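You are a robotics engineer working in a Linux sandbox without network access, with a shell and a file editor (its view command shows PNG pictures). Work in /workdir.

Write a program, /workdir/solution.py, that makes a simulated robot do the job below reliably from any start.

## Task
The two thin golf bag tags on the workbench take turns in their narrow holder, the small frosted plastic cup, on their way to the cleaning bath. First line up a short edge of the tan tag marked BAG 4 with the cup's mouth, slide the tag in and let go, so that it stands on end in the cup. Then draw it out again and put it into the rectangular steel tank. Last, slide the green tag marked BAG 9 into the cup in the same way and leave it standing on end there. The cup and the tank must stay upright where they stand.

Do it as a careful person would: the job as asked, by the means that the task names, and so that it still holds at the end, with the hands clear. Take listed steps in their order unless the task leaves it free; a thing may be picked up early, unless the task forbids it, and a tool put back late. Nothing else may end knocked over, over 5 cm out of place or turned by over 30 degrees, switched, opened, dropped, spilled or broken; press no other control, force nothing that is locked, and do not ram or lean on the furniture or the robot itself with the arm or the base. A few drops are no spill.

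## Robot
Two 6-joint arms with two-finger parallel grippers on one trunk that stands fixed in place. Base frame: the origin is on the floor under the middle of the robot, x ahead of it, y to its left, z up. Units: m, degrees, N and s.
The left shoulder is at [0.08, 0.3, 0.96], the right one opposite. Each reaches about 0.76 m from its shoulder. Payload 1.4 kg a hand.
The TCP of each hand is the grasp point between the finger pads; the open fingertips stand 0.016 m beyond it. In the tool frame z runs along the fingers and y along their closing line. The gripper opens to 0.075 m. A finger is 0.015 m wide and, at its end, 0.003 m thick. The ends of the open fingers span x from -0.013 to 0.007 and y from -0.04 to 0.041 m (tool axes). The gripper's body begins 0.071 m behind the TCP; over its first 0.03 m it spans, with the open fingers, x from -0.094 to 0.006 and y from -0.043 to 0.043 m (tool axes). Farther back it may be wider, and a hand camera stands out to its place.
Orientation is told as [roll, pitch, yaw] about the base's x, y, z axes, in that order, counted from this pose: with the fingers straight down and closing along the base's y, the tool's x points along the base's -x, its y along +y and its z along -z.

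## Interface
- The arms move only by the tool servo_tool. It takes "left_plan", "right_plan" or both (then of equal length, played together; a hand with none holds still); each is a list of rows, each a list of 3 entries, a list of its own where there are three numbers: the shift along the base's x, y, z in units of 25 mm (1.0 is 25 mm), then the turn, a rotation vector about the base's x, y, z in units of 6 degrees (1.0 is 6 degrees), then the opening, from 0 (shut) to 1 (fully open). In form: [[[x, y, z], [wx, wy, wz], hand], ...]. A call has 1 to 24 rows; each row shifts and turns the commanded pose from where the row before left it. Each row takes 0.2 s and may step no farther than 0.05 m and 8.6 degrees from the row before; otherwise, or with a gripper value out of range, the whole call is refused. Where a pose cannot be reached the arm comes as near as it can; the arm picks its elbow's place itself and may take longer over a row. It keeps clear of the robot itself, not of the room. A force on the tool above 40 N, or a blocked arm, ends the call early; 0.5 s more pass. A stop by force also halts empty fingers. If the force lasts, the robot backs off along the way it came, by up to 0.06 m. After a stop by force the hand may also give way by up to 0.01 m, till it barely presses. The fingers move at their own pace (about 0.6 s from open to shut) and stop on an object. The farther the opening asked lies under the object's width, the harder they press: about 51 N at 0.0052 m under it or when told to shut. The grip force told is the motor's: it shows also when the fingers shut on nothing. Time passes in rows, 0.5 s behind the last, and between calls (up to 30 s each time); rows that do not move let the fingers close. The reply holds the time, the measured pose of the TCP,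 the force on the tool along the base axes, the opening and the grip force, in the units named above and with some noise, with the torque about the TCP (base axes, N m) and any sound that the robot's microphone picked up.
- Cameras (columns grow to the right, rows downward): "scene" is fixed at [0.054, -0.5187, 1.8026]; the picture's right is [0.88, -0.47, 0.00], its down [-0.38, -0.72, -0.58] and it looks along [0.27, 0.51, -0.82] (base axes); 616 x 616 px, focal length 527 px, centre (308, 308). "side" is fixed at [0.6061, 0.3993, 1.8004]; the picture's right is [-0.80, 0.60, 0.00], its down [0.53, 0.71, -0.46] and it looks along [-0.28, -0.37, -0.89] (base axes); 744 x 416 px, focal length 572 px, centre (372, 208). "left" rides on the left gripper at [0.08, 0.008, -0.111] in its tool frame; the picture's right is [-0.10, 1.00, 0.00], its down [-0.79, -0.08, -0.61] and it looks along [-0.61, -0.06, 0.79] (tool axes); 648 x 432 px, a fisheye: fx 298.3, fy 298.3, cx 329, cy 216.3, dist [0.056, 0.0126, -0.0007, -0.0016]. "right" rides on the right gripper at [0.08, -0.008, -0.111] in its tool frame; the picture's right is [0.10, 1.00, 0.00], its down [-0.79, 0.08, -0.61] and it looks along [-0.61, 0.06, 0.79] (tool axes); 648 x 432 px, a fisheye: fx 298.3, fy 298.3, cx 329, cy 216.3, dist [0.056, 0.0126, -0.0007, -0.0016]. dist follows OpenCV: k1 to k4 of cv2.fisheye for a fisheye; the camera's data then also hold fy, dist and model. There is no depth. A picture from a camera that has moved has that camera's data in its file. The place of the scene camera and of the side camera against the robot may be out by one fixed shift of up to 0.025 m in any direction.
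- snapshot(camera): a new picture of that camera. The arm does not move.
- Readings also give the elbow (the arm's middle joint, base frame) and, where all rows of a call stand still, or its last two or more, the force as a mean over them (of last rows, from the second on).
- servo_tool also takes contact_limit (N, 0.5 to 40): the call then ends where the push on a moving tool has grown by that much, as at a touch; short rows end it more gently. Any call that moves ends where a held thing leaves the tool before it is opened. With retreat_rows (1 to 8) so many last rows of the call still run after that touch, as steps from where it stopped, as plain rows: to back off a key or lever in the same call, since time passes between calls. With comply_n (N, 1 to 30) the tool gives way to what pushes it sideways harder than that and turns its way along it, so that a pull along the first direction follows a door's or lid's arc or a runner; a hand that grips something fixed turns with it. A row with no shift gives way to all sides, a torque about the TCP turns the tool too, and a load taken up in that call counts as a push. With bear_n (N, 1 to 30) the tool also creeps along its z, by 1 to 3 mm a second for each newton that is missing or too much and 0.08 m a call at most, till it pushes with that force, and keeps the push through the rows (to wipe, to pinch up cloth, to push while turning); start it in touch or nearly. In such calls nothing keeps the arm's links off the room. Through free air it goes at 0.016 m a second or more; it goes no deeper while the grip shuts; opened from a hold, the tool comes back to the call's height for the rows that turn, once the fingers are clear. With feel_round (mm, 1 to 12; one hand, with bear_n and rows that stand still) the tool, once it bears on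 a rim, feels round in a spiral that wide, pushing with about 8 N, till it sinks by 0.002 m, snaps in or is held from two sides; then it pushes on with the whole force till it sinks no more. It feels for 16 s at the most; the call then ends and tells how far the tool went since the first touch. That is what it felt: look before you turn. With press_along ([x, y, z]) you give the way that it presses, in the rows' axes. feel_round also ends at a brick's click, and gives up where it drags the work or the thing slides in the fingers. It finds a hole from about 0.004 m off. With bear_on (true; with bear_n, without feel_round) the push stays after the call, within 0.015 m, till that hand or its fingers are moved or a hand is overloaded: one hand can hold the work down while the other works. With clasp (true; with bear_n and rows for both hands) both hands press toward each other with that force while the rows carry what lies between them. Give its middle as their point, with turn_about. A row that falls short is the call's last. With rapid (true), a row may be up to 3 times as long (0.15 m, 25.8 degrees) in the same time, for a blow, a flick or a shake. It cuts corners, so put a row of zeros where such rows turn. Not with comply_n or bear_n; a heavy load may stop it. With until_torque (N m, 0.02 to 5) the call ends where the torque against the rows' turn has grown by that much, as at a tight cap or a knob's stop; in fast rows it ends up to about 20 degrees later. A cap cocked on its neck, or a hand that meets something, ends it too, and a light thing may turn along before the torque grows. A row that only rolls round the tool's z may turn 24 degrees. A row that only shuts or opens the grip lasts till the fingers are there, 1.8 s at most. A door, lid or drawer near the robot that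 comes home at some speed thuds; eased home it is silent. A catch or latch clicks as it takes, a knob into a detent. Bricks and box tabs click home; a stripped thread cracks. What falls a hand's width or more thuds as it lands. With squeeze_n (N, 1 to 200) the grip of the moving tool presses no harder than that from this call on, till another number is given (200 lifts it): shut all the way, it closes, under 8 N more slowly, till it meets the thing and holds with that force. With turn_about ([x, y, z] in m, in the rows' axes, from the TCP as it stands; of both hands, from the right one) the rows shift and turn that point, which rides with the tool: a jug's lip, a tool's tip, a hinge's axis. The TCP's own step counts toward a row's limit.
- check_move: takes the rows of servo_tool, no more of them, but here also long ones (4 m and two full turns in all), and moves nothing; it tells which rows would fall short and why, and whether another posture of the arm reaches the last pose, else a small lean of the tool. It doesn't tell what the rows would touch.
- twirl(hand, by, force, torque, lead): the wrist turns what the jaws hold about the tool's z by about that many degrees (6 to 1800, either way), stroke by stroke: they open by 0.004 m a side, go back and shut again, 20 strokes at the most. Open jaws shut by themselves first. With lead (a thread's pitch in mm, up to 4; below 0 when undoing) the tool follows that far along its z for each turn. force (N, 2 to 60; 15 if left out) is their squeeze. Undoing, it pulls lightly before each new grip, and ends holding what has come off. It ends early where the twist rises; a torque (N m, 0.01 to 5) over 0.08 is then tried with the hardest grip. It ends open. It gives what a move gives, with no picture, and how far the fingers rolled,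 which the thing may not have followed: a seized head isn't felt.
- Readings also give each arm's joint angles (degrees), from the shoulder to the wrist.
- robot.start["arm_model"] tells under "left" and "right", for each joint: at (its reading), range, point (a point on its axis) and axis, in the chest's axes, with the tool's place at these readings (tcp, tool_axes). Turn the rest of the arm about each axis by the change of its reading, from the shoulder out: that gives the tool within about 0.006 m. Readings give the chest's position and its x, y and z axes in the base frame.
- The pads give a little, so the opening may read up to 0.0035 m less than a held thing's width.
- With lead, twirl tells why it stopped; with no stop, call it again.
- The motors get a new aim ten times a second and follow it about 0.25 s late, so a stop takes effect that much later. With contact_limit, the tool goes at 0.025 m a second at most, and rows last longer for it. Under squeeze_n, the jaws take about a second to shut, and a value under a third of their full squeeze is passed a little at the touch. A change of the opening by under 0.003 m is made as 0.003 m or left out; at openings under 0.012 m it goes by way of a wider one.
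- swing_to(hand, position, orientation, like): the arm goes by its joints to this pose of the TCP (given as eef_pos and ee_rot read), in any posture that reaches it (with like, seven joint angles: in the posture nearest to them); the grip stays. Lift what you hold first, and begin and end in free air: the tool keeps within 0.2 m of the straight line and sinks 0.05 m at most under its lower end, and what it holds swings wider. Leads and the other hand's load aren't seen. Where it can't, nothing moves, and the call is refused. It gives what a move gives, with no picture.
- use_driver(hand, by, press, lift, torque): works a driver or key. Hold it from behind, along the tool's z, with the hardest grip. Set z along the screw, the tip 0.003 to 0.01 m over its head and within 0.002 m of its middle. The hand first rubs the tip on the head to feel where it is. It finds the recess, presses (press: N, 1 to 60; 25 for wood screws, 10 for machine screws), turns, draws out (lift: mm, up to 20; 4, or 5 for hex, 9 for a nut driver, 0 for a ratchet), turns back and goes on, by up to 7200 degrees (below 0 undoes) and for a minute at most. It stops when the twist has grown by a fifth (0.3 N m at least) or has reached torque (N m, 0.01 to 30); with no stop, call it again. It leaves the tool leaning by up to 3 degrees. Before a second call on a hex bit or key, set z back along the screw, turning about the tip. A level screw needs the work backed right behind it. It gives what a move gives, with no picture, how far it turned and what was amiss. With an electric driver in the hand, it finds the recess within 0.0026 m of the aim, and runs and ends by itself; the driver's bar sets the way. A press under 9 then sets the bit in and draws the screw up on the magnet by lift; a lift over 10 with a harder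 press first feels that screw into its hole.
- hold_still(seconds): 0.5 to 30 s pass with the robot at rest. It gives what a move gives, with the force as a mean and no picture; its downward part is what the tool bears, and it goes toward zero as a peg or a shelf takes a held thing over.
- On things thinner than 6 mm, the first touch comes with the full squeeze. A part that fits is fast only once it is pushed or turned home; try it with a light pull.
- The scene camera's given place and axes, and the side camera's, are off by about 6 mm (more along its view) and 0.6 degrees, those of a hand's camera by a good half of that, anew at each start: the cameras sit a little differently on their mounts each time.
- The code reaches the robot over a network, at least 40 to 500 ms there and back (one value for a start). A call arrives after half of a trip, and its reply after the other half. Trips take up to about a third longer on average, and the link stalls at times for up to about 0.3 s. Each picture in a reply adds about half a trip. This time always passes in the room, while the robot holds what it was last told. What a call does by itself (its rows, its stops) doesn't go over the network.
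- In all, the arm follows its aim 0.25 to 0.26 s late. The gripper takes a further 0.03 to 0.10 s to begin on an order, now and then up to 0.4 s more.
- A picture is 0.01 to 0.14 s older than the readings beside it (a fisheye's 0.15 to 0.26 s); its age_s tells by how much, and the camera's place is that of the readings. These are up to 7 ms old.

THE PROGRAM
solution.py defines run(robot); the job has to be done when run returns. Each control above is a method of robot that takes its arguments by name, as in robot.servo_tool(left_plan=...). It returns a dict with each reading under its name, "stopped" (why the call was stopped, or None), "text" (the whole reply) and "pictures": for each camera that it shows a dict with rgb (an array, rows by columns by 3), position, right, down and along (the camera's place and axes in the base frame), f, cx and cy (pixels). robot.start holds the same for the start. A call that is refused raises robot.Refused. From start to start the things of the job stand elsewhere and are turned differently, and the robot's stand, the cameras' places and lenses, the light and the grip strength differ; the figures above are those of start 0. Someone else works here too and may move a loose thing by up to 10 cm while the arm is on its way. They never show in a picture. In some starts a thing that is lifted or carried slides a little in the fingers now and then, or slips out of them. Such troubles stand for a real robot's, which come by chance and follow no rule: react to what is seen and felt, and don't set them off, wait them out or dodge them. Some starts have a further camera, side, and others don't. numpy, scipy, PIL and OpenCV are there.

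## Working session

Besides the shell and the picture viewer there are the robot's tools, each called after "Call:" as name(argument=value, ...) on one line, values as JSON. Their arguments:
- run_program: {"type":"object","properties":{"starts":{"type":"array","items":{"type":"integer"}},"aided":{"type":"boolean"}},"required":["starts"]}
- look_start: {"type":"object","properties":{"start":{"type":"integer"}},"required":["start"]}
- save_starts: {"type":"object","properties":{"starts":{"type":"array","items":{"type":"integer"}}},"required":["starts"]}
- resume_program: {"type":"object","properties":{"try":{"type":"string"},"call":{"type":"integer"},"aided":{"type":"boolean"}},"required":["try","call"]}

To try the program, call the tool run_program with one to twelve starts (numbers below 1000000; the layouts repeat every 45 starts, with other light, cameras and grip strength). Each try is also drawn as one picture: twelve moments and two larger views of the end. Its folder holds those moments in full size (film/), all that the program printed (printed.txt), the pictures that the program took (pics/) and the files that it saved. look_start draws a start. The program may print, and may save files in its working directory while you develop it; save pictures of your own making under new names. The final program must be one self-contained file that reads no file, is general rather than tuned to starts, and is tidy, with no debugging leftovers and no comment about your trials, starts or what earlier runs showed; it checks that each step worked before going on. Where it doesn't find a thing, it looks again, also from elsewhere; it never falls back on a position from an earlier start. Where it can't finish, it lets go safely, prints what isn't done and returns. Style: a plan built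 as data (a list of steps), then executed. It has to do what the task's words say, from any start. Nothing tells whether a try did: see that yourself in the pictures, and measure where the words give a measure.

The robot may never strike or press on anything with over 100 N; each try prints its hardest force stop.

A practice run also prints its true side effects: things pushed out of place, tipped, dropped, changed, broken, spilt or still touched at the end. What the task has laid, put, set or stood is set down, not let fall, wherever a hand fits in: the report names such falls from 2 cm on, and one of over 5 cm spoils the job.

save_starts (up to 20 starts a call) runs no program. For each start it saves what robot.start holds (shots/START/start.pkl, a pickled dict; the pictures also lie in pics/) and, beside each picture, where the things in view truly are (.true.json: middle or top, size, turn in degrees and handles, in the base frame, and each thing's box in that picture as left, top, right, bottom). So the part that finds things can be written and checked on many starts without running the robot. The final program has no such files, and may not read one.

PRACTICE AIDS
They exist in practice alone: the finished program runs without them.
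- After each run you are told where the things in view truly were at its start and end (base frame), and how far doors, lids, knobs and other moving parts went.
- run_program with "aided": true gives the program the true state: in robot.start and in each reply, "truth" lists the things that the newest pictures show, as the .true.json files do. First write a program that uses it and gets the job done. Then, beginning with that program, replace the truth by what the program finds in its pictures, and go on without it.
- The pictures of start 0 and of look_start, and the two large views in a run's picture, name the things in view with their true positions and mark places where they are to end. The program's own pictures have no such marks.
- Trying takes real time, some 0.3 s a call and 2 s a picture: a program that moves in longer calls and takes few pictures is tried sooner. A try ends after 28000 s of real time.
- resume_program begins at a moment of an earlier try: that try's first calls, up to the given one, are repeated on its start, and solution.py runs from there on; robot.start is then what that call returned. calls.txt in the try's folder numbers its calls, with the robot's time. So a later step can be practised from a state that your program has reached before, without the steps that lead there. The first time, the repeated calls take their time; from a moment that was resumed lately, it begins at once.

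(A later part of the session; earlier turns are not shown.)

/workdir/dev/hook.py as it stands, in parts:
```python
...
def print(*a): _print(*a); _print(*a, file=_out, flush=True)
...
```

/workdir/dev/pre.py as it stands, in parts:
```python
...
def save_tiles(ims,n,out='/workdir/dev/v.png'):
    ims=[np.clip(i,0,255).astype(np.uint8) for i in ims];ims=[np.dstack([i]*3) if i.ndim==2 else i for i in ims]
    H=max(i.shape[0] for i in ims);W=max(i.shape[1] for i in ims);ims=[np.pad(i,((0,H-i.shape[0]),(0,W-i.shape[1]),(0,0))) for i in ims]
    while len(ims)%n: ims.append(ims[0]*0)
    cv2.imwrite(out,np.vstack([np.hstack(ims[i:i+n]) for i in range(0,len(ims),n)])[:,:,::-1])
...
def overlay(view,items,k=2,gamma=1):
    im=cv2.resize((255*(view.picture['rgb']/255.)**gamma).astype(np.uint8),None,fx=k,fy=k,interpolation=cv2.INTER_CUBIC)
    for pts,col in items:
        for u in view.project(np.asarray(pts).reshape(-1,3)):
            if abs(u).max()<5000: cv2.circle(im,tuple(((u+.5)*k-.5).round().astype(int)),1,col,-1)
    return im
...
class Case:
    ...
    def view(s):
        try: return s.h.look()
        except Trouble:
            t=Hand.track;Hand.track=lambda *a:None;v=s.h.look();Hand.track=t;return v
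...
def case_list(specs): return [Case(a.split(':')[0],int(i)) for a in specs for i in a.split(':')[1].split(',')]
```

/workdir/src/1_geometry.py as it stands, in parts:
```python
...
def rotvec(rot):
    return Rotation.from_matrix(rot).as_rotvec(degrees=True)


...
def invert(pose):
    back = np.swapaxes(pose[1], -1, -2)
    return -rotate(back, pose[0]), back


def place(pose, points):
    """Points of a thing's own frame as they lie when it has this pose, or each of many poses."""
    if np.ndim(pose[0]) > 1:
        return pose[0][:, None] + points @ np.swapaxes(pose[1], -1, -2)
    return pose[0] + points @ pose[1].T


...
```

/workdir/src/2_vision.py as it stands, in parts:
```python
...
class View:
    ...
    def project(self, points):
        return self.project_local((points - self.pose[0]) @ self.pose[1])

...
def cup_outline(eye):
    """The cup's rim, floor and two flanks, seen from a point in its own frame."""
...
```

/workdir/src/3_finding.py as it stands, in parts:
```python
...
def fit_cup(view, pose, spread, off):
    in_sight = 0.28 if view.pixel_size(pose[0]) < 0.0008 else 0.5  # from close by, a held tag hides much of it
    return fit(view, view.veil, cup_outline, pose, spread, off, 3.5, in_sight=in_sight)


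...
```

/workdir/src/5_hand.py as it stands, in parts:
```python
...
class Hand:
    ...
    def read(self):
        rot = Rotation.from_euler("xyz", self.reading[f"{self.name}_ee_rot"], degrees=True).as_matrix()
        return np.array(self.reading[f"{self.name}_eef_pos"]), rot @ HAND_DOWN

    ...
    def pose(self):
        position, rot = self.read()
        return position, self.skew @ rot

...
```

```bash
cd /workdir; grep -v "grip\|fit_label" runs/011_start10/trace.txt | sed -n '14,75p' | cut -c1-210
```

```text
[10]   level [ 497.6 -121.6  883.4] yaw -95 skew [-0.2  1.   0. ]
[11]   move r [ 494.1 -163.6  905.1] miss [-0.3  0.5  0.9] [ 0.  -0.2  0. ] F [0.0, -0.8, 1.6]
[12]   level [ 497.7 -121.7  883.6] yaw -95 skew [-0.1  0.9  0. ]
[13]   move r [ 494.2 -163.7  895.8] miss [-1.3  0.5  2.1] [0.3 0.6 0. ] F [-3.5, 0.8, 2.5]
[14]   opening 0 0.0486
stand the tan tag in the cup
[16]   choose reach the cup 77 [np.float64(75.0)]
[16]   choose look from close by 79 []
[18]   travel r [ 395.4  -31.6 1054.6] az 68 tilt 30 slack 20 miss [ 0.6 -0.4 -8.5]
[20]   survey {'green': (473, -323), 'cup': (598, -9), 'tank': (451, 131)}
[21]   find cup 0.69
[21]   level [586.1 -20.8 889.1] yaw 0 skew [-1.2 -0.8 -0. ]
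[21]   choose reach the cup 78 [np.float64(80.0)]
[21]   choose look at the cup's mouth -18 []
[22]   travel r [ 518.7  -84.6 1086.3] az 79 tilt 69 slack 26 miss [-0.5 -0.3  3.4]
[23]    fit_cup 0.70
[23]   level [595.2 -13.6 883.7] yaw 1 skew [-0.6 -1.5 -0. ]
[24]   move r [ 589.   -47.7 1074.9] miss [ -3.7  -2.9 -40.1] [-1.2  6.2 -0.1] F [-10.2, -1.0, -3.5]
[26]   move r [ 590.7  -37.8 1065.9] miss [ 0.3 -0.7 -1.1] [ 0.   0.1 -0.2] F [8.4, 0.7, 1.9]
[27]    fit_cup 0.67
[27]   level [600.4   3.  886.2] yaw 0 skew [-0.4 -1.  -0. ]
  trouble: the right arm stopped: it fell short
  stock tan edges at call 28
pick up the tan tag
[29]   choose set the tan tag down 174 []
[32]   travel r [ 425.3 -159.1  938.5] az -104 tilt -10 slack 2 miss [ 0.1  1.8 -3.5]
[34]   move r [ 425.4 -159.1  906.4] miss [-2.8 -2.2 -3.9] [-0.2  1.1 -0.2] F [1.0, 0.8, 1.3]
[35]   move r [ 425.4 -159.1  895.4] miss [0.3 1.8 4.1] [ 0.6 -0.1  0.1] F [1.0, -0.2, 4.2]
[36]   opening 0.0626 0.0627
[37]   choose pinch the tan tag 118 ['left', 0.064]
[39]   travel r [ 200. -520. 1130.] az -55 tilt 30 slack 7 miss [ 0.8 -0.1 -1.2]
[39]   choose look from close by 7 []
[41]   travel l [ 377.8  -63.9 1024. ] az -48 tilt 30 slack 26 miss [-1.8  1.5  1.1]
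[43]   survey {'tan': (417, -126), 'green': (460, -335), 'cup': (595, -1), 'tank': (438, 126)}
[44]   find tan 1.0
[44]   level [ 433.7 -110.9  881.3] yaw 78 skew [-0.8 -2.   0. ]
[44]   choose pinch the tan tag 1028 ['left', 0.064]
[45]   travel l [442.4 -69.8 946. ] az 78 tilt -20 slack 5 miss [ 0.6 -1.2  4.3]
[46]   level [ 435.8 -112.7  883.2] yaw 78 skew [-0.1 -1.7 -0. ]
[48]   move l [444.4 -71.4 915.9] miss [-0.9  0.2 -1.3] [ 0.2  0.2 -0.1] F [-2.3, 1.4, -1.2]
[49]   level [ 436.2 -113.   883.5] yaw 78 skew [-0.2 -1.8 -0. ]
[50]   move l [444.8 -71.8 905.2] miss [-0.5 -1.   0.1] [-0.1 -0.1 -0.1] F [3.0, -1.3, 1.0]
[51]   level [ 435.4 -113.6  883.2] yaw 78 skew [-0.2 -1.7 -0. ]
[52]   move l [444.1 -72.4 895.4] miss [-0.9 -0.7  2. ] [-0.1  0.  -0.2] F [-10.3, 6.3, -1.3]
[53]   opening 0 0.0486
[55]   choose set the tan tag down 796 []
[56]   travel l [444.6 -79.  937.3] az 75 tilt -20 slack 2 miss [2.2 0.9 4.6]
[58]   move l [444.6 -79.  905.4] miss [ 0.   0.2 -1.4] [0.3 0.3 0.1] F [5.4, -2.5, 0.4]
[59]   move l [444.6 -79.  894.4] miss [ 1.3 -0.7  4.2] [-0.4 -0.2  0.2] F [7.1, -3.8, 2.4]
[60]   opening 0.0626 0.0627
[61]   choose pinch the tan tag 760 ['right', 0.064]
[63]   travel l [ 200.  520. 1130.] az 55 tilt 30 slack 7 miss [ 0.8  1.2 -1. ]
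[63]   choose look from close by 3 []
[64]   travel r [ 383.7 -135.7 1026.7] az 26 tilt 20 slack 19 miss [-0.4 -1.9  5. ]
[66]   survey {'tan': (434, -117), 'green': (477, -319), 'cup': (612, 14), 'tank': (456, 141)}
[67]   find tan 1.0
[67]   level [ 429.9 -122.7  886.1] yaw 71 skew [-0.4  0.8 -0. ]
[67]   choose pinch the tan tag 136 ['right', 0.062]
[68]   travel r [ 429.1 -125.   950.9] az 71 tilt 10 slack 18 miss [ 0.4 -3.2  0.8]
[69]   level [ 429.4 -121.7  884.1] yaw 72 skew [-0.6  0.3 -0. ]
[71]   move r [ 428.7 -123.9  916.9] miss [-2.  -1.2 -1.3] [-0.3  0.5 -0.3] F [0.8, 1.2, 0.4]
[72]   level [ 429.9 -122.4  884.1] yaw 72 skew [-0.6  0.1 -0. ]
```

```bash
cd /workdir; grep -h "fit_cup" runs/011_start{2,6,7}/trace.txt | tr -d '\n' | sed 's/ *fit_cup//g'; echo; grep -B7 -m1 "cup is not seen" runs/011_start7/trace.txt; cat > dev/t30.py <<'EOF'
exec(open('dev/pre.py').read())
ims=[]
for c in case_list(sys.argv[1:]):
    v=c.view();e=c.things['cup'];off=.035;p,sh=fit_cup(v,e,[off / 2] * 3 + [0.5 + 70 * off] * 2 + [4.0],off)
    print(c.name,sh,1000*(p[0]-e[0]),rotvec(p[1]@e[1].T),'eye',1000*(v.pose[0]-e[0]))
    o=lambda q:place(q,cup_outline(place(invert(q),v.pose[0])).points)
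    im=overlay(v,[(o(e),(255,0,0)),(o(p),(0,0,255))],k=3);x=int(np.clip(3*v.project(e[0]+.09*Z)[0]-400,0,1100))
    ims.append(im[:300,x:x+800])
save_tiles(ims,2)
EOF
```

```text
[77] 0.75[81] 0.93[84] 0.70[102] 0.93[106] 0.90[108] 0.91[180] 0.84[184] 0.94[186] 0.88[57] 0.69[61] 0.82[64] 0.94[67] 0.94[86] 0.93[90] 0.93[92] 0.90[144] 0.95[148] 1.00[53] 0.56[60] 0.46[67] 0.46[74] 0.57[81] 0.49[88] 0.61[95] 0.54[102] 0.48[109] 0.51[116] 0.43[123] 0.48[130] 0.44
[51]   level [536.5  26.9 894.5] yaw -2 skew [-3.5  3.  -0.6]
[51]   choose reach the cup 16 [np.float64(40.0)]
[51]   choose look at the cup's mouth -18 []
[52]   travel r [ 444.7   22.  1093.3] az 40 tilt 69 slack 69 miss [-2.9 -0.3  3.8]
[53]    fit_label 1.00
[53]   grip [37.1  0.7 28.6] [-0.3 -0.2  1. ] w 0.0486
[53]    fit_cup 0.56
  trouble: the cup is not seen under the hand
```

```bash
cd /workdir; grep -v "grip\|fit_label" runs/011_start10/trace.txt | awk -F'[][]' '$2>=112 && $2<=127' | cut -c1-230; python3 dev/t30.py 011_start7:53,60,88 011_start10:23,27 011_start6:57
```

```text
[113]   move l [ 603.2   33.5 1057.3] miss [-0.   1.2 -5.6] [0.1 0.8 0.1] F [0.8, 0.1, 0.9]
[114]    fit_cup 0.87
[114]   level [609.6  12.8 878.2] yaw 1 skew [-0.1 -2.6 -0. ]
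[116]   move l [ 603.2   36.  1060.2] miss [ -4.3   0.4 -12.1] [ 0.7  2.5 -0.1] F [0.6, 0.0, -1.6]
[117]    fit_cup 0.64
[117]   level [602.3  12.3 879.6] yaw 0 skew [-2.5 -2.7  0. ]
[119]   move l [ 596.    35.8 1061.4] miss [ -2.6   1.1 -25.1] [ 1.1  3.7 -0.1] F [3.1, 0.1, 1.5]
[120]    fit_cup 0.50
[121]   choose set the tan tag down 1020 []
[122]   travel l [479.2 348.6 936.8] az -105 tilt -21 slack 19 miss [ 2.9 -1.8 13.8]
011_start7:53 0.5573770491803278 [-3.987 -2.548 14.059] [ 1.158 -0.273 -0.001] eye [-184.749  -88.147  171.843]
011_start7:60 0.45901639344262296 [ 16.044 -16.689   1.004] [-2.067 -2.313 -0.018] eye [-113.42  -172.086  171.311]
011_start7:88 0.6065573770491803 [ 17.064 -11.191  -0.256] [-1.702 -2.683 -0.058] eye [-114.317 -171.044  171.271]
011_start10:23 0.7049180327868853 [ 6.697  5.194 -6.926] [-0.553  0.648  0.042] eye [ -84.669 -200.136  165.581]
011_start10:27 0.6733021077283372 [ 6.608 16.307  2.365] [-0.116 -0.432 -0.092] eye [ -20.053 -160.98   145.887]
011_start6:57 0.6885245901639344 [ 22.155 -32.944  -8.674] [-3.391 -4.158  0.039] eye [ -14.212 -219.219  158.803]
```

View /workdir/dev/v.png

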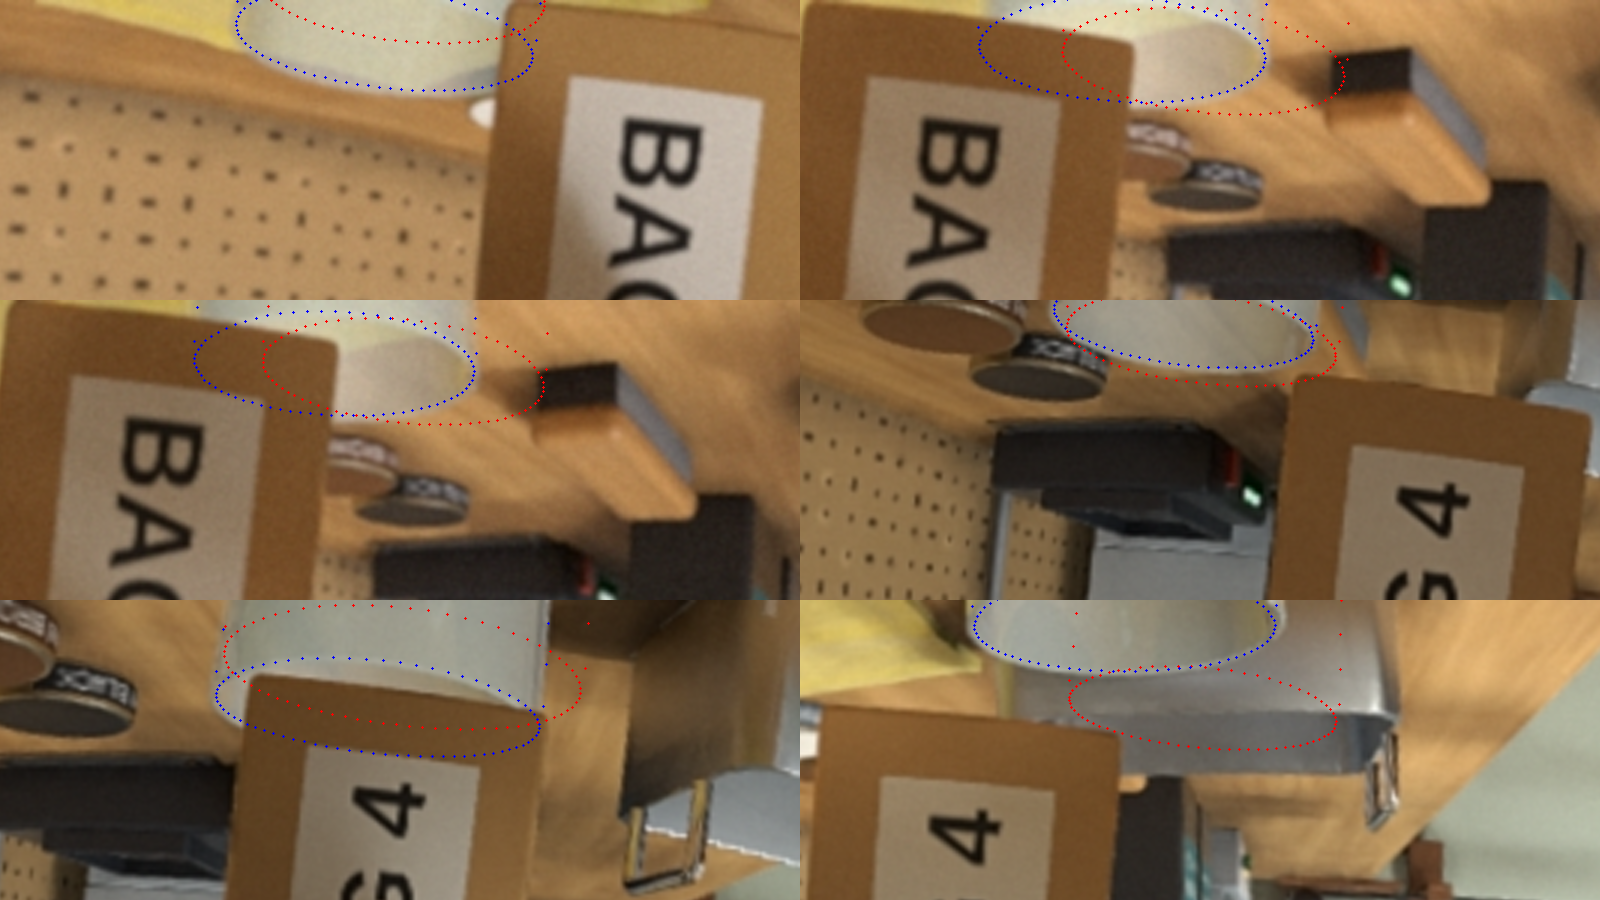

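```bash
cd /workdir && wc -l src/*.py && cat src/1_geometry.py src/2_vision.py
```

```text
  175 src/1_geometry.py
  244 src/2_vision.py
  204 src/3_finding.py
  165 src/4_room.py
  247 src/5_hand.py
  213 src/6_planning.py
  336 src/7_job.py
 1584 total
"""Stand two bag tags in turn in a narrow cup; the first goes on into the steel tank.

A tag is pinched by its long edges at one end with the hand leaning back, so
that a quarter turn of the wrist hangs it over the cup. It is drawn out again by
its faces. Every close move is made relative to what the hand's camera sees,
since the joint readings are off by millimetres and degrees.

Units are metres and degrees. A pose is a pair (position, rotation matrix).
"""
import itertools
from collections import namedtuple

import cv2
import numpy as np
from scipy.ndimage import gaussian_filter, map_coordinates
from scipy.spatial.transform import Rotation

# ---------------------------------------------------------------- the things

BENCH = 0.88
TAGS = ("tan", "green")
TAG_LENGTH, TAG_WIDTH, TAG_THICK = 0.084, 0.05, 0.005
LABEL_LENGTH, LABEL_WIDTH = 0.06, 0.028
CUP_HEIGHT, CUP_WALL = 0.09, 0.002
CUP_RIM, CUP_FOOT = 0.0312, 0.0284  # radii at the middle of the wall
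TANK_LENGTH, TANK_WIDTH, TANK_HEIGHT, TANK_HANDLES = 0.15, 0.11, 0.069, 0.1
FLOOR = 0.004  # thickness of the bottom of the cup and of the tank

# ---------------------------------------------------------------- geometry

X, Y, Z = np.eye(3)
HAND_DOWN = np.diag([-1.0, 1.0, -1.0])


def turn(axis, degrees):
    return Rotation.from_rotvec(np.multiply.outer(degrees, axis), degrees=True).as_matrix()


def rotvec(rot):
    return Rotation.from_matrix(rot).as_rotvec(degrees=True)


def norm(v):
    return np.linalg.norm(v, axis=-1)


def unit(v):
    return v / np.maximum(norm(v), 1e-12)[..., None]


def heading(degrees):
    a = np.radians(degrees)
    return np.stack([np.cos(a), np.sin(a), 0 * a], -1)


def azimuth(v):
    return np.degrees(np.arctan2(v[..., 1], v[..., 0]))


def dot(a, b):
    return np.sum(a * b, -1)


def angle_between(a, b):
    return np.degrees(np.arctan2(norm(np.cross(a, b)), dot(a, b)))


def align(a, b):
    """The smallest rotation that takes direction a to direction b."""
    return turn(unit(np.cross(a, b)), angle_between(a, b))


def orthonormal(matrix):
    u, _, vt = np.linalg.svd(np.asarray(matrix, float))
    return u @ vt


def hand_rotation(towards, tilt):
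    """Fingers tilted from straight down towards an azimuth, the camera behind them."""
    return turn(Z, towards) @ turn(Y, -tilt) @ HAND_DOWN


def rotate(rot, v):
    return np.einsum("...ij,...j->...i", rot, v)


def compose(a, b):
    return a[0] + rotate(a[1], b[0]), a[1] @ b[1]


def invert(pose):
    back = np.swapaxes(pose[1], -1, -2)
    return -rotate(back, pose[0]), back


def place(pose, points):
    """Points of a thing's own frame as they lie when it has this pose, or each of many poses."""
    if np.ndim(pose[0]) > 1:
        return pose[0][:, None] + points @ np.swapaxes(pose[1], -1, -2)
    return pose[0] + points @ pose[1].T


def shifted(pose, by):
    return pose[0] + by, pose[1]


def pick(poses, index):
    return poses[0][index], poses[1][index]


def grid(*axes):
    return np.stack(np.meshgrid(*axes, indexing="ij"), -1).reshape(-1, len(axes))


def span(reach, step):
    n = int(round(reach / step))
    return np.arange(-n, n + 1) * step


# ---------------------------------------------------------------- kinematics

SIDES = {"left": 1, "right": -1}
UPPER_ARM, FOREARM, WRIST_LINK, SHOULDER_OUT, ELBOW_ZERO = 0.264, 0.2522, 0.0741, 0.02, 13.8
WRIST_IN_TOOL = np.array([-0.044, 0.0, -0.1662])
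JOINT_LOW = np.array([-140.0, -88.0, 26.0, -88.0, -88.0, -118.0])
JOINT_HIGH = np.array([140.0, 118.0, 175.0, 88.0, 88.0, 118.0])


def arm_base(hand):
    return np.array([0.06, 0.3 * SIDES[hand], 0.96])


def joints_for(hand, pose):
    """Inverse kinematics with the elbow up; the arm is left straight if it falls short."""
    position, rot = pose
    wrist = position + rot @ WRIST_IN_TOOL - arm_base(hand)
    swing = azimuth(wrist)
    out, across = heading(swing), heading(swing + 90)
    fingers = rot[..., 2]
    pitch = np.arctan2(dot(fingers, out), -fingers[..., 2])
    reach = dot(wrist, out) - SHOULDER_OUT - WRIST_LINK * np.sin(pitch)
    rise = wrist[..., 2] + WRIST_LINK * np.cos(pitch)
    length = np.clip(np.hypot(reach, rise), 0.05, UPPER_ARM + FOREARM - 1e-9)
    at_shoulder = np.arccos((UPPER_ARM**2 + length**2 - FOREARM**2) / (2 * UPPER_ARM * length))
    at_elbow = np.arccos((UPPER_ARM**2 + FOREARM**2 - length**2) / (2 * UPPER_ARM * FOREARM))
    shoulder = np.degrees(np.arctan2(reach, rise) - at_shoulder)
    elbow = 180 - np.degrees(at_elbow) + ELBOW_ZERO
    hinge = out * np.cos(pitch)[..., None] + Z * np.sin(pitch)[..., None]
    return np.stack([swing, shoulder, elbow, 180 - np.degrees(pitch) - shoulder - elbow,
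                     np.degrees(np.arcsin(np.clip(dot(fingers, across), -1, 1))),
                     np.degrees(np.arctan2(-dot(rot[..., 1], hinge), -dot(rot[..., 0], hinge)))], -1)


def slack(joints):
    """Degrees left to the nearest joint limit or to the stretched arm."""
    return np.minimum(joints - JOINT_LOW, JOINT_HIGH - joints).min(-1)


def forward(hand, joints):
    """Tool positions, tool rotations and points along the arm for rows of joint angles."""
    swing, shoulder, elbow, bend, yaw, roll = np.atleast_2d(joints).T
    out = heading(swing)

    def link(length, from_up):
        a = np.radians(from_up)[:, None]
        return length * (out * np.sin(a) + Z * np.cos(a))

    at_elbow = arm_base(hand) + SHOULDER_OUT * out + link(UPPER_ARM, shoulder)
    at_bend = at_elbow + link(FOREARM, shoulder + elbow - ELBOW_ZERO)
    down = shoulder + elbow + bend
    wrist = at_bend + link(WRIST_LINK, down)
    rot = turn(Z, swing) @ turn(Y, down - 180) @ turn(X, yaw) @ HAND_DOWN @ turn(Z, -roll)
    links = [at_elbow, (at_elbow + at_bend) / 2, at_bend, wrist, wrist + link(0.04, down - 90)]
    return wrist - rot @ WRIST_IN_TOOL, rot, np.stack(links, 1)


# ---------------------------------------------------------------- cameras

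class View:
    """A picture, its lens, the camera's pose and the pixels that show the room."""

    def __init__(self, picture, pose=None):
        self.picture = picture
        axes = np.array([picture["right"], picture["down"], picture["along"]]).T
        self.pose = pose or (np.array(picture["position"], float), orthonormal(axes))
        self.focal, self.centre = picture["f"], np.array([picture["cx"], picture["cy"]])
        self.dist = picture.get("dist")
        rgb = gaussian_filter(np.asarray(picture["rgb"], np.float32), (0.6, 0.6, 0))
        self.red, self.green, self.blue = np.moveaxis(rgb, -1, 0).copy()
        self.veil = self.blue - 0.5 * self.red  # high on frosted plastic, low on wood
        self.grey = 100 * np.minimum(np.log((self.blue + 8) / (self.red + 8)), 0)
        self.clear = np.zeros(self.red.shape, np.uint8)
        self.clear[2:-2, 2:-2] = 1

    @property
    def contrast(self):
        """High on thin shiny wires, whatever they mirror."""
        slopes = [slope for image in (self.red, self.blue) for slope in np.gradient(100 * np.log(image + 20))]
        return gaussian_filter(np.linalg.norm(slopes, axis=0) ** 0.7, 1.6)

    def project(self, points):
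        return self.project_local((points - self.pose[0]) @ self.pose[1])

    def project_local(self, local):
        if self.dist is None:
            return self.centre + self.focal * local[..., :2] / np.maximum(local[..., 2:], 1e-3)
        radius = np.maximum(np.hypot(local[..., 0], local[..., 1]), 1e-9)
        angle = np.arctan2(radius, local[..., 2])
        bent = angle * np.polyval([*self.dist[::-1], 1.0], np.minimum(angle, 1.6) ** 2)
        return self.centre + (self.focal * bent / radius)[..., None] * local[..., :2]

    def sees(self, pixels):
        height, width = self.clear.shape
        column = np.clip(np.rint(pixels[..., 0]), 0, width - 1).astype(int)
        row = np.clip(np.rint(pixels[..., 1]), 0, height - 1).astype(int)
        return self.clear[row, column] > 0

    def cover(self, points, border=3):
        """Mark what lies behind the hull of these points as hidden."""
        hull = cv2.convexHull(np.rint(self.project(points)).astype(np.int32))
        cv2.fillConvexPoly(self.clear, hull, 0)
        cv2.polylines(self.clear, [hull], True, 0, 2 * border)

    def pixel_size(self, point):
        return norm(point - self.pose[0]) / self.focal

    def close_to(self, point):
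        return norm(point - self.pose[0]) < 0.5


def sample(image, pixels):
    return map_coordinates(image, [pixels[..., 1], pixels[..., 0]], order=1, mode="nearest")


# ---------------------------------------------------------------- outlines

class Outline:
    """Points on a thing's edges, with the edges' directions and their darker sides.

    Points marked as ridge lie on a thin bright line instead of on a step.
    """

    def __init__(self, points, along, outward, ridge=False):
        self.points, self.along, self.outward = points, along, outward
        self.ridge = np.broadcast_to(ridge, len(along))

    def __add__(self, other):
        return Outline(*(np.concatenate([getattr(self, name), getattr(other, name)])
                         for name in ("points", "along", "outward", "ridge")))


def segment(start, end, outward, count, ridge=False):
    share = (np.arange(count)[:, None] + 0.5) / count
    start, end = np.array(start, float), np.array(end, float)
    return Outline(start + share * (end - start), np.tile(unit(end - start), (count, 1)),
                   np.tile(outward, (count, 1)), ridge)


def rectangle(length, width, z, corner, counts, ridge=False):
    a, b = length / 2, width / 2
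    sides = [segment((corner - a, s * b, z), (a - corner, s * b, z), s * Y, counts[0], ridge) for s in (1, -1)]
    sides += [segment((s * a, corner - b, z), (s * a, b - corner, z), s * X, counts[1], ridge) for s in (1, -1)]
    return sum(sides[1:], sides[0])


def arc(radius, z, angles, ridge=False):
    return Outline(radius * heading(angles) + z * Z, heading(angles + 90), heading(angles), ridge)


LABEL = rectangle(LABEL_LENGTH, LABEL_WIDTH, TAG_THICK / 2, 0.002, (16, 12))
TAG_EDGE = rectangle(TAG_LENGTH - 0.001, TAG_WIDTH - 0.001, 0, 0.004, (14, 12))  # the edges are rounded
TANK_MOUTH = rectangle(TANK_LENGTH, TANK_WIDTH, TANK_HEIGHT, 0.012, (20, 14))
TANK_WIRES = sum((wire for x in (-0.0745, 0.0745) for wire in (  # the rim and the two handles
    segment((x, -0.025, 0.098), (x, 0.025, 0.098), Z, 8, ridge=True),
    segment((x, -0.025, 0.073), (x, -0.025, 0.096), Y, 5, ridge=True),
    segment((x, 0.025, 0.073), (x, 0.025, 0.096), Y, 5, ridge=True))),
    rectangle(0.147, 0.108, TANK_HEIGHT, 0.012, (20, 14), ridge=True))


def tag_outline(eye):
    """A tag's silhouette, seen from a point (or each of many) in its own frame."""
    sight = eye[..., None, :] - TAG_EDGE.points
    face = -np.sign(dot(sight, TAG_EDGE.outward) * sight[..., 2])[..., None] * Z
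    return Outline(TAG_EDGE.points + 0.4 * TAG_THICK * face, TAG_EDGE.along, TAG_EDGE.outward + face)


def cup_outline(eye):
    """The cup's rim, floor and two flanks, seen from a point in its own frame."""
    facing = azimuth(eye)
    radius = CUP_FOOT + (CUP_RIM - CUP_FOOT) * eye[2] / CUP_HEIGHT
    graze = np.degrees(np.arccos(min(radius / max(norm(eye[:2]), 1e-6), 0.9)))
    outline = arc(CUP_RIM, CUP_HEIGHT, facing + np.arange(0, 360, 5.0), ridge=True)
    outline += arc(CUP_FOOT - CUP_WALL / 2, FLOOR, facing + np.arange(0, 360, 12.0))
    for side in (heading(facing + graze), heading(facing - graze)):
        outline += segment((CUP_FOOT + CUP_WALL / 4) * side + FLOOR * Z,
                           (CUP_RIM + CUP_WALL / 4) * side + CUP_HEIGHT * Z, side, 10)
    return outline


def edge_normals(view, pose, outline):
    points = place(pose, outline.points)
    pixels = view.project(points)
    along = view.project(points + 1e-4 * outline.along @ pose[1].T) - pixels
    outward = view.project(points + 1e-4 * outline.outward @ pose[1].T) - pixels
    normals = unit(along[:, ::-1] * [1, -1])
    return pixels, normals * np.where(dot(normals, outward) < 0, -1, 1)[:, None]


def edge_strength(image, pixels, normals, ridge, thickness):
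    """How clearly the image steps down along the normals or, for a ridge, shows a bright line."""
    def at(offset):
        return sample(image, pixels + offset * normals)

    strength = at(-1) - at(1)
    if ridge.any():
        flanks = at(-thickness), at(thickness)
        strength = np.where(ridge, 2 * at(0) - 1.5 * np.maximum(*flanks) - 0.5 * np.minimum(*flanks), strength)
    return np.maximum(strength, 0)


def fit(view, image, shape, pose, spread, off, weakest, noise=0.35, in_sight=0.5):
    """Move a pose till a shape (an outline, or a function of the eye) lies on the picture's edges.

    spread tells how unsure the pose is (three shifts, three turns), off how far to search.
    Returns the pose and the share that matches of the outline in sight, of which in_sight is expected.
    """
    def outline_at(at):
        return shape(place(invert(at), view.pose[0])) if callable(shape) else shape

    outline, scale = outline_at(pose), np.array(spread, float)
    points = place(pose, outline.points)
    middle = points.mean(0)
    pixel = view.pixel_size(middle)
    thickness = max(1.5, CUP_WALL / pixel)

    across = span(off, 1.5 * pixel)
    shifts = grid(across, across, span(off, 8 * pixel)) @ align(Z, middle - view.pose[0]).T
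    pixels = view.project(points + shifts[:, None])
    strength = edge_strength(image, pixels, edge_normals(view, pose, outline)[1], outline.ridge, thickness)
    shift = shifts[np.argmax(np.sum(np.minimum(strength, 3 * weakest) * view.sees(pixels), 1))]
    state = np.append(shift / scale[:3], np.zeros(3))

    def posed(x):
        spin = Rotation.from_rotvec((x * scale)[3:], degrees=True).as_matrix()
        return middle + (x * scale)[:3] + spin @ (pose[0] - middle), spin @ pose[1]

    for width in (5, 3.5, 2.5, 1.5):
        outline = outline_at(posed(state))
        pixels, normals = edge_normals(view, posed(state), outline)
        offsets = span(width, 0.25)
        profiles = edge_strength(image, pixels + offsets[:, None, None] * normals, normals, outline.ridge, thickness)
        strength, peaks = profiles.max(0), offsets[profiles.argmax(0)]
        weights = np.maximum(profiles - 0.5 * strength, 0) * (abs(offsets[:, None] - peaks) < 2) + 1e-9
        targets = pixels + (offsets @ weights / weights.sum(0))[:, None] * normals
        seen = view.sees(pixels + 2 * normals) & view.sees(pixels - 2 * normals)
        trust = seen * np.clip(strength / weakest - 0.5, 0, 1) / noise**2

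        def misses(x):
            return dot(view.project(place(posed(x), outline.points)) - targets, normals)

        for tolerance in np.geomspace(width, 1.5 * noise, 4):
            miss = misses(state)
            slopes = np.stack([(misses(state + 1e-3 * e) - miss) / 1e-3 for e in np.eye(6)], 1)
            weights = trust / (1 + (miss / tolerance) ** 2) ** 2
            state = state - np.linalg.solve(slopes.T @ (slopes * weights[:, None]) + np.eye(6),
                                            slopes.T @ (weights * miss) + state)
    matched = seen & (strength > weakest) & (abs(misses(state)) < 3 * noise)
    return posed(state), matched.sum() / max(seen.sum(), in_sight * len(seen))


def close_in(view, image, points, pose, spread):
    """Draw poses ever more narrowly round those that put some points on bright lines of an image."""
    generator, middle = np.random.default_rng(0), place(pose, points.mean(0))
    mean, covariance = np.zeros(6), np.eye(6)
    for blur in np.geomspace(6, 1, 10):
        lines = gaussian_filter(image, blur) - gaussian_filter(image, 2.5 * blur)
        states = generator.multivariate_normal(mean, covariance, 3000)
        spins = Rotation.from_rotvec((states * spread)[:, 3:], degrees=True).as_matrix()
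        poses = middle + (states * spread)[:, :3] + spins @ (pose[0] - middle), spins @ pose[1]
        pixels = view.project(place(poses, points))
        scores = np.sum(np.tanh(sample(lines, pixels) / lines.std()) * view.sees(pixels), 1) - dot(states, states) / 2
        best = states[np.argsort(-scores)[:100]]
        mean, covariance = best.mean(0), 1.5 * np.cov(best.T)
    return pick(poses, scores.argmax())


# ---------------------------------------------------------------- the hand's camera

FINGER_EDGE = np.array([[-39.7, 1.3, -25.3], [-16.9, 0, 1.7], [-4.7, 0, 15.1], [4.7, 0, 15.2], [5.7, 2.5, 17.5],
                        [6.2, 3.9, 8.7], [7.2, 6.9, -13.3], [7.2, 14.5, -31.3], [7.2, 22.1, -49.3]]) / 1000
FINGERTIP = 0.016 * Z


def drawn_mount(hand):
    """Pose of the hand's camera in the tool frame, as designed."""
    s = SIDES[hand]
    axes = [[-0.0975 * s, -0.787, -0.6091], [0.9952, -0.0771 * s, -0.0597 * s], [0, -0.612, 0.7908]]
    return np.array([0.0804, 0.0079 * s, -0.1107]), orthonormal(axes)


def finger_edge(side, opening):
    return (FINGER_EDGE + opening / 2 * Y) * [1, side, 1]


def finger_outline(eye, opening):
    pieces = []
    for side in (1, -1):
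        edge = finger_edge(side, opening)
        for a, b, count in zip(edge, edge[1:], (5, 5, 3, 1, 2, 6, 4, 4)):
            pieces.append(segment(a, b, unit(side * np.cross(b - a, a - eye)), count))
    return sum(pieces[1:], pieces[0])


def measure_mount(hand, picture, opening):
    """The camera's true pose on the hand, from the fingers' outline, and the share that matched."""
    view = View(picture, drawn_mount(hand))
    outline = finger_outline(view.pose[0], opening)
    fingers, share = fit(view, -view.red, outline, (np.zeros(3), np.eye(3)), [0.003] * 3 + [0.2] * 3, 0.009, 14)
    return compose(invert(fingers), view.pose), share
```

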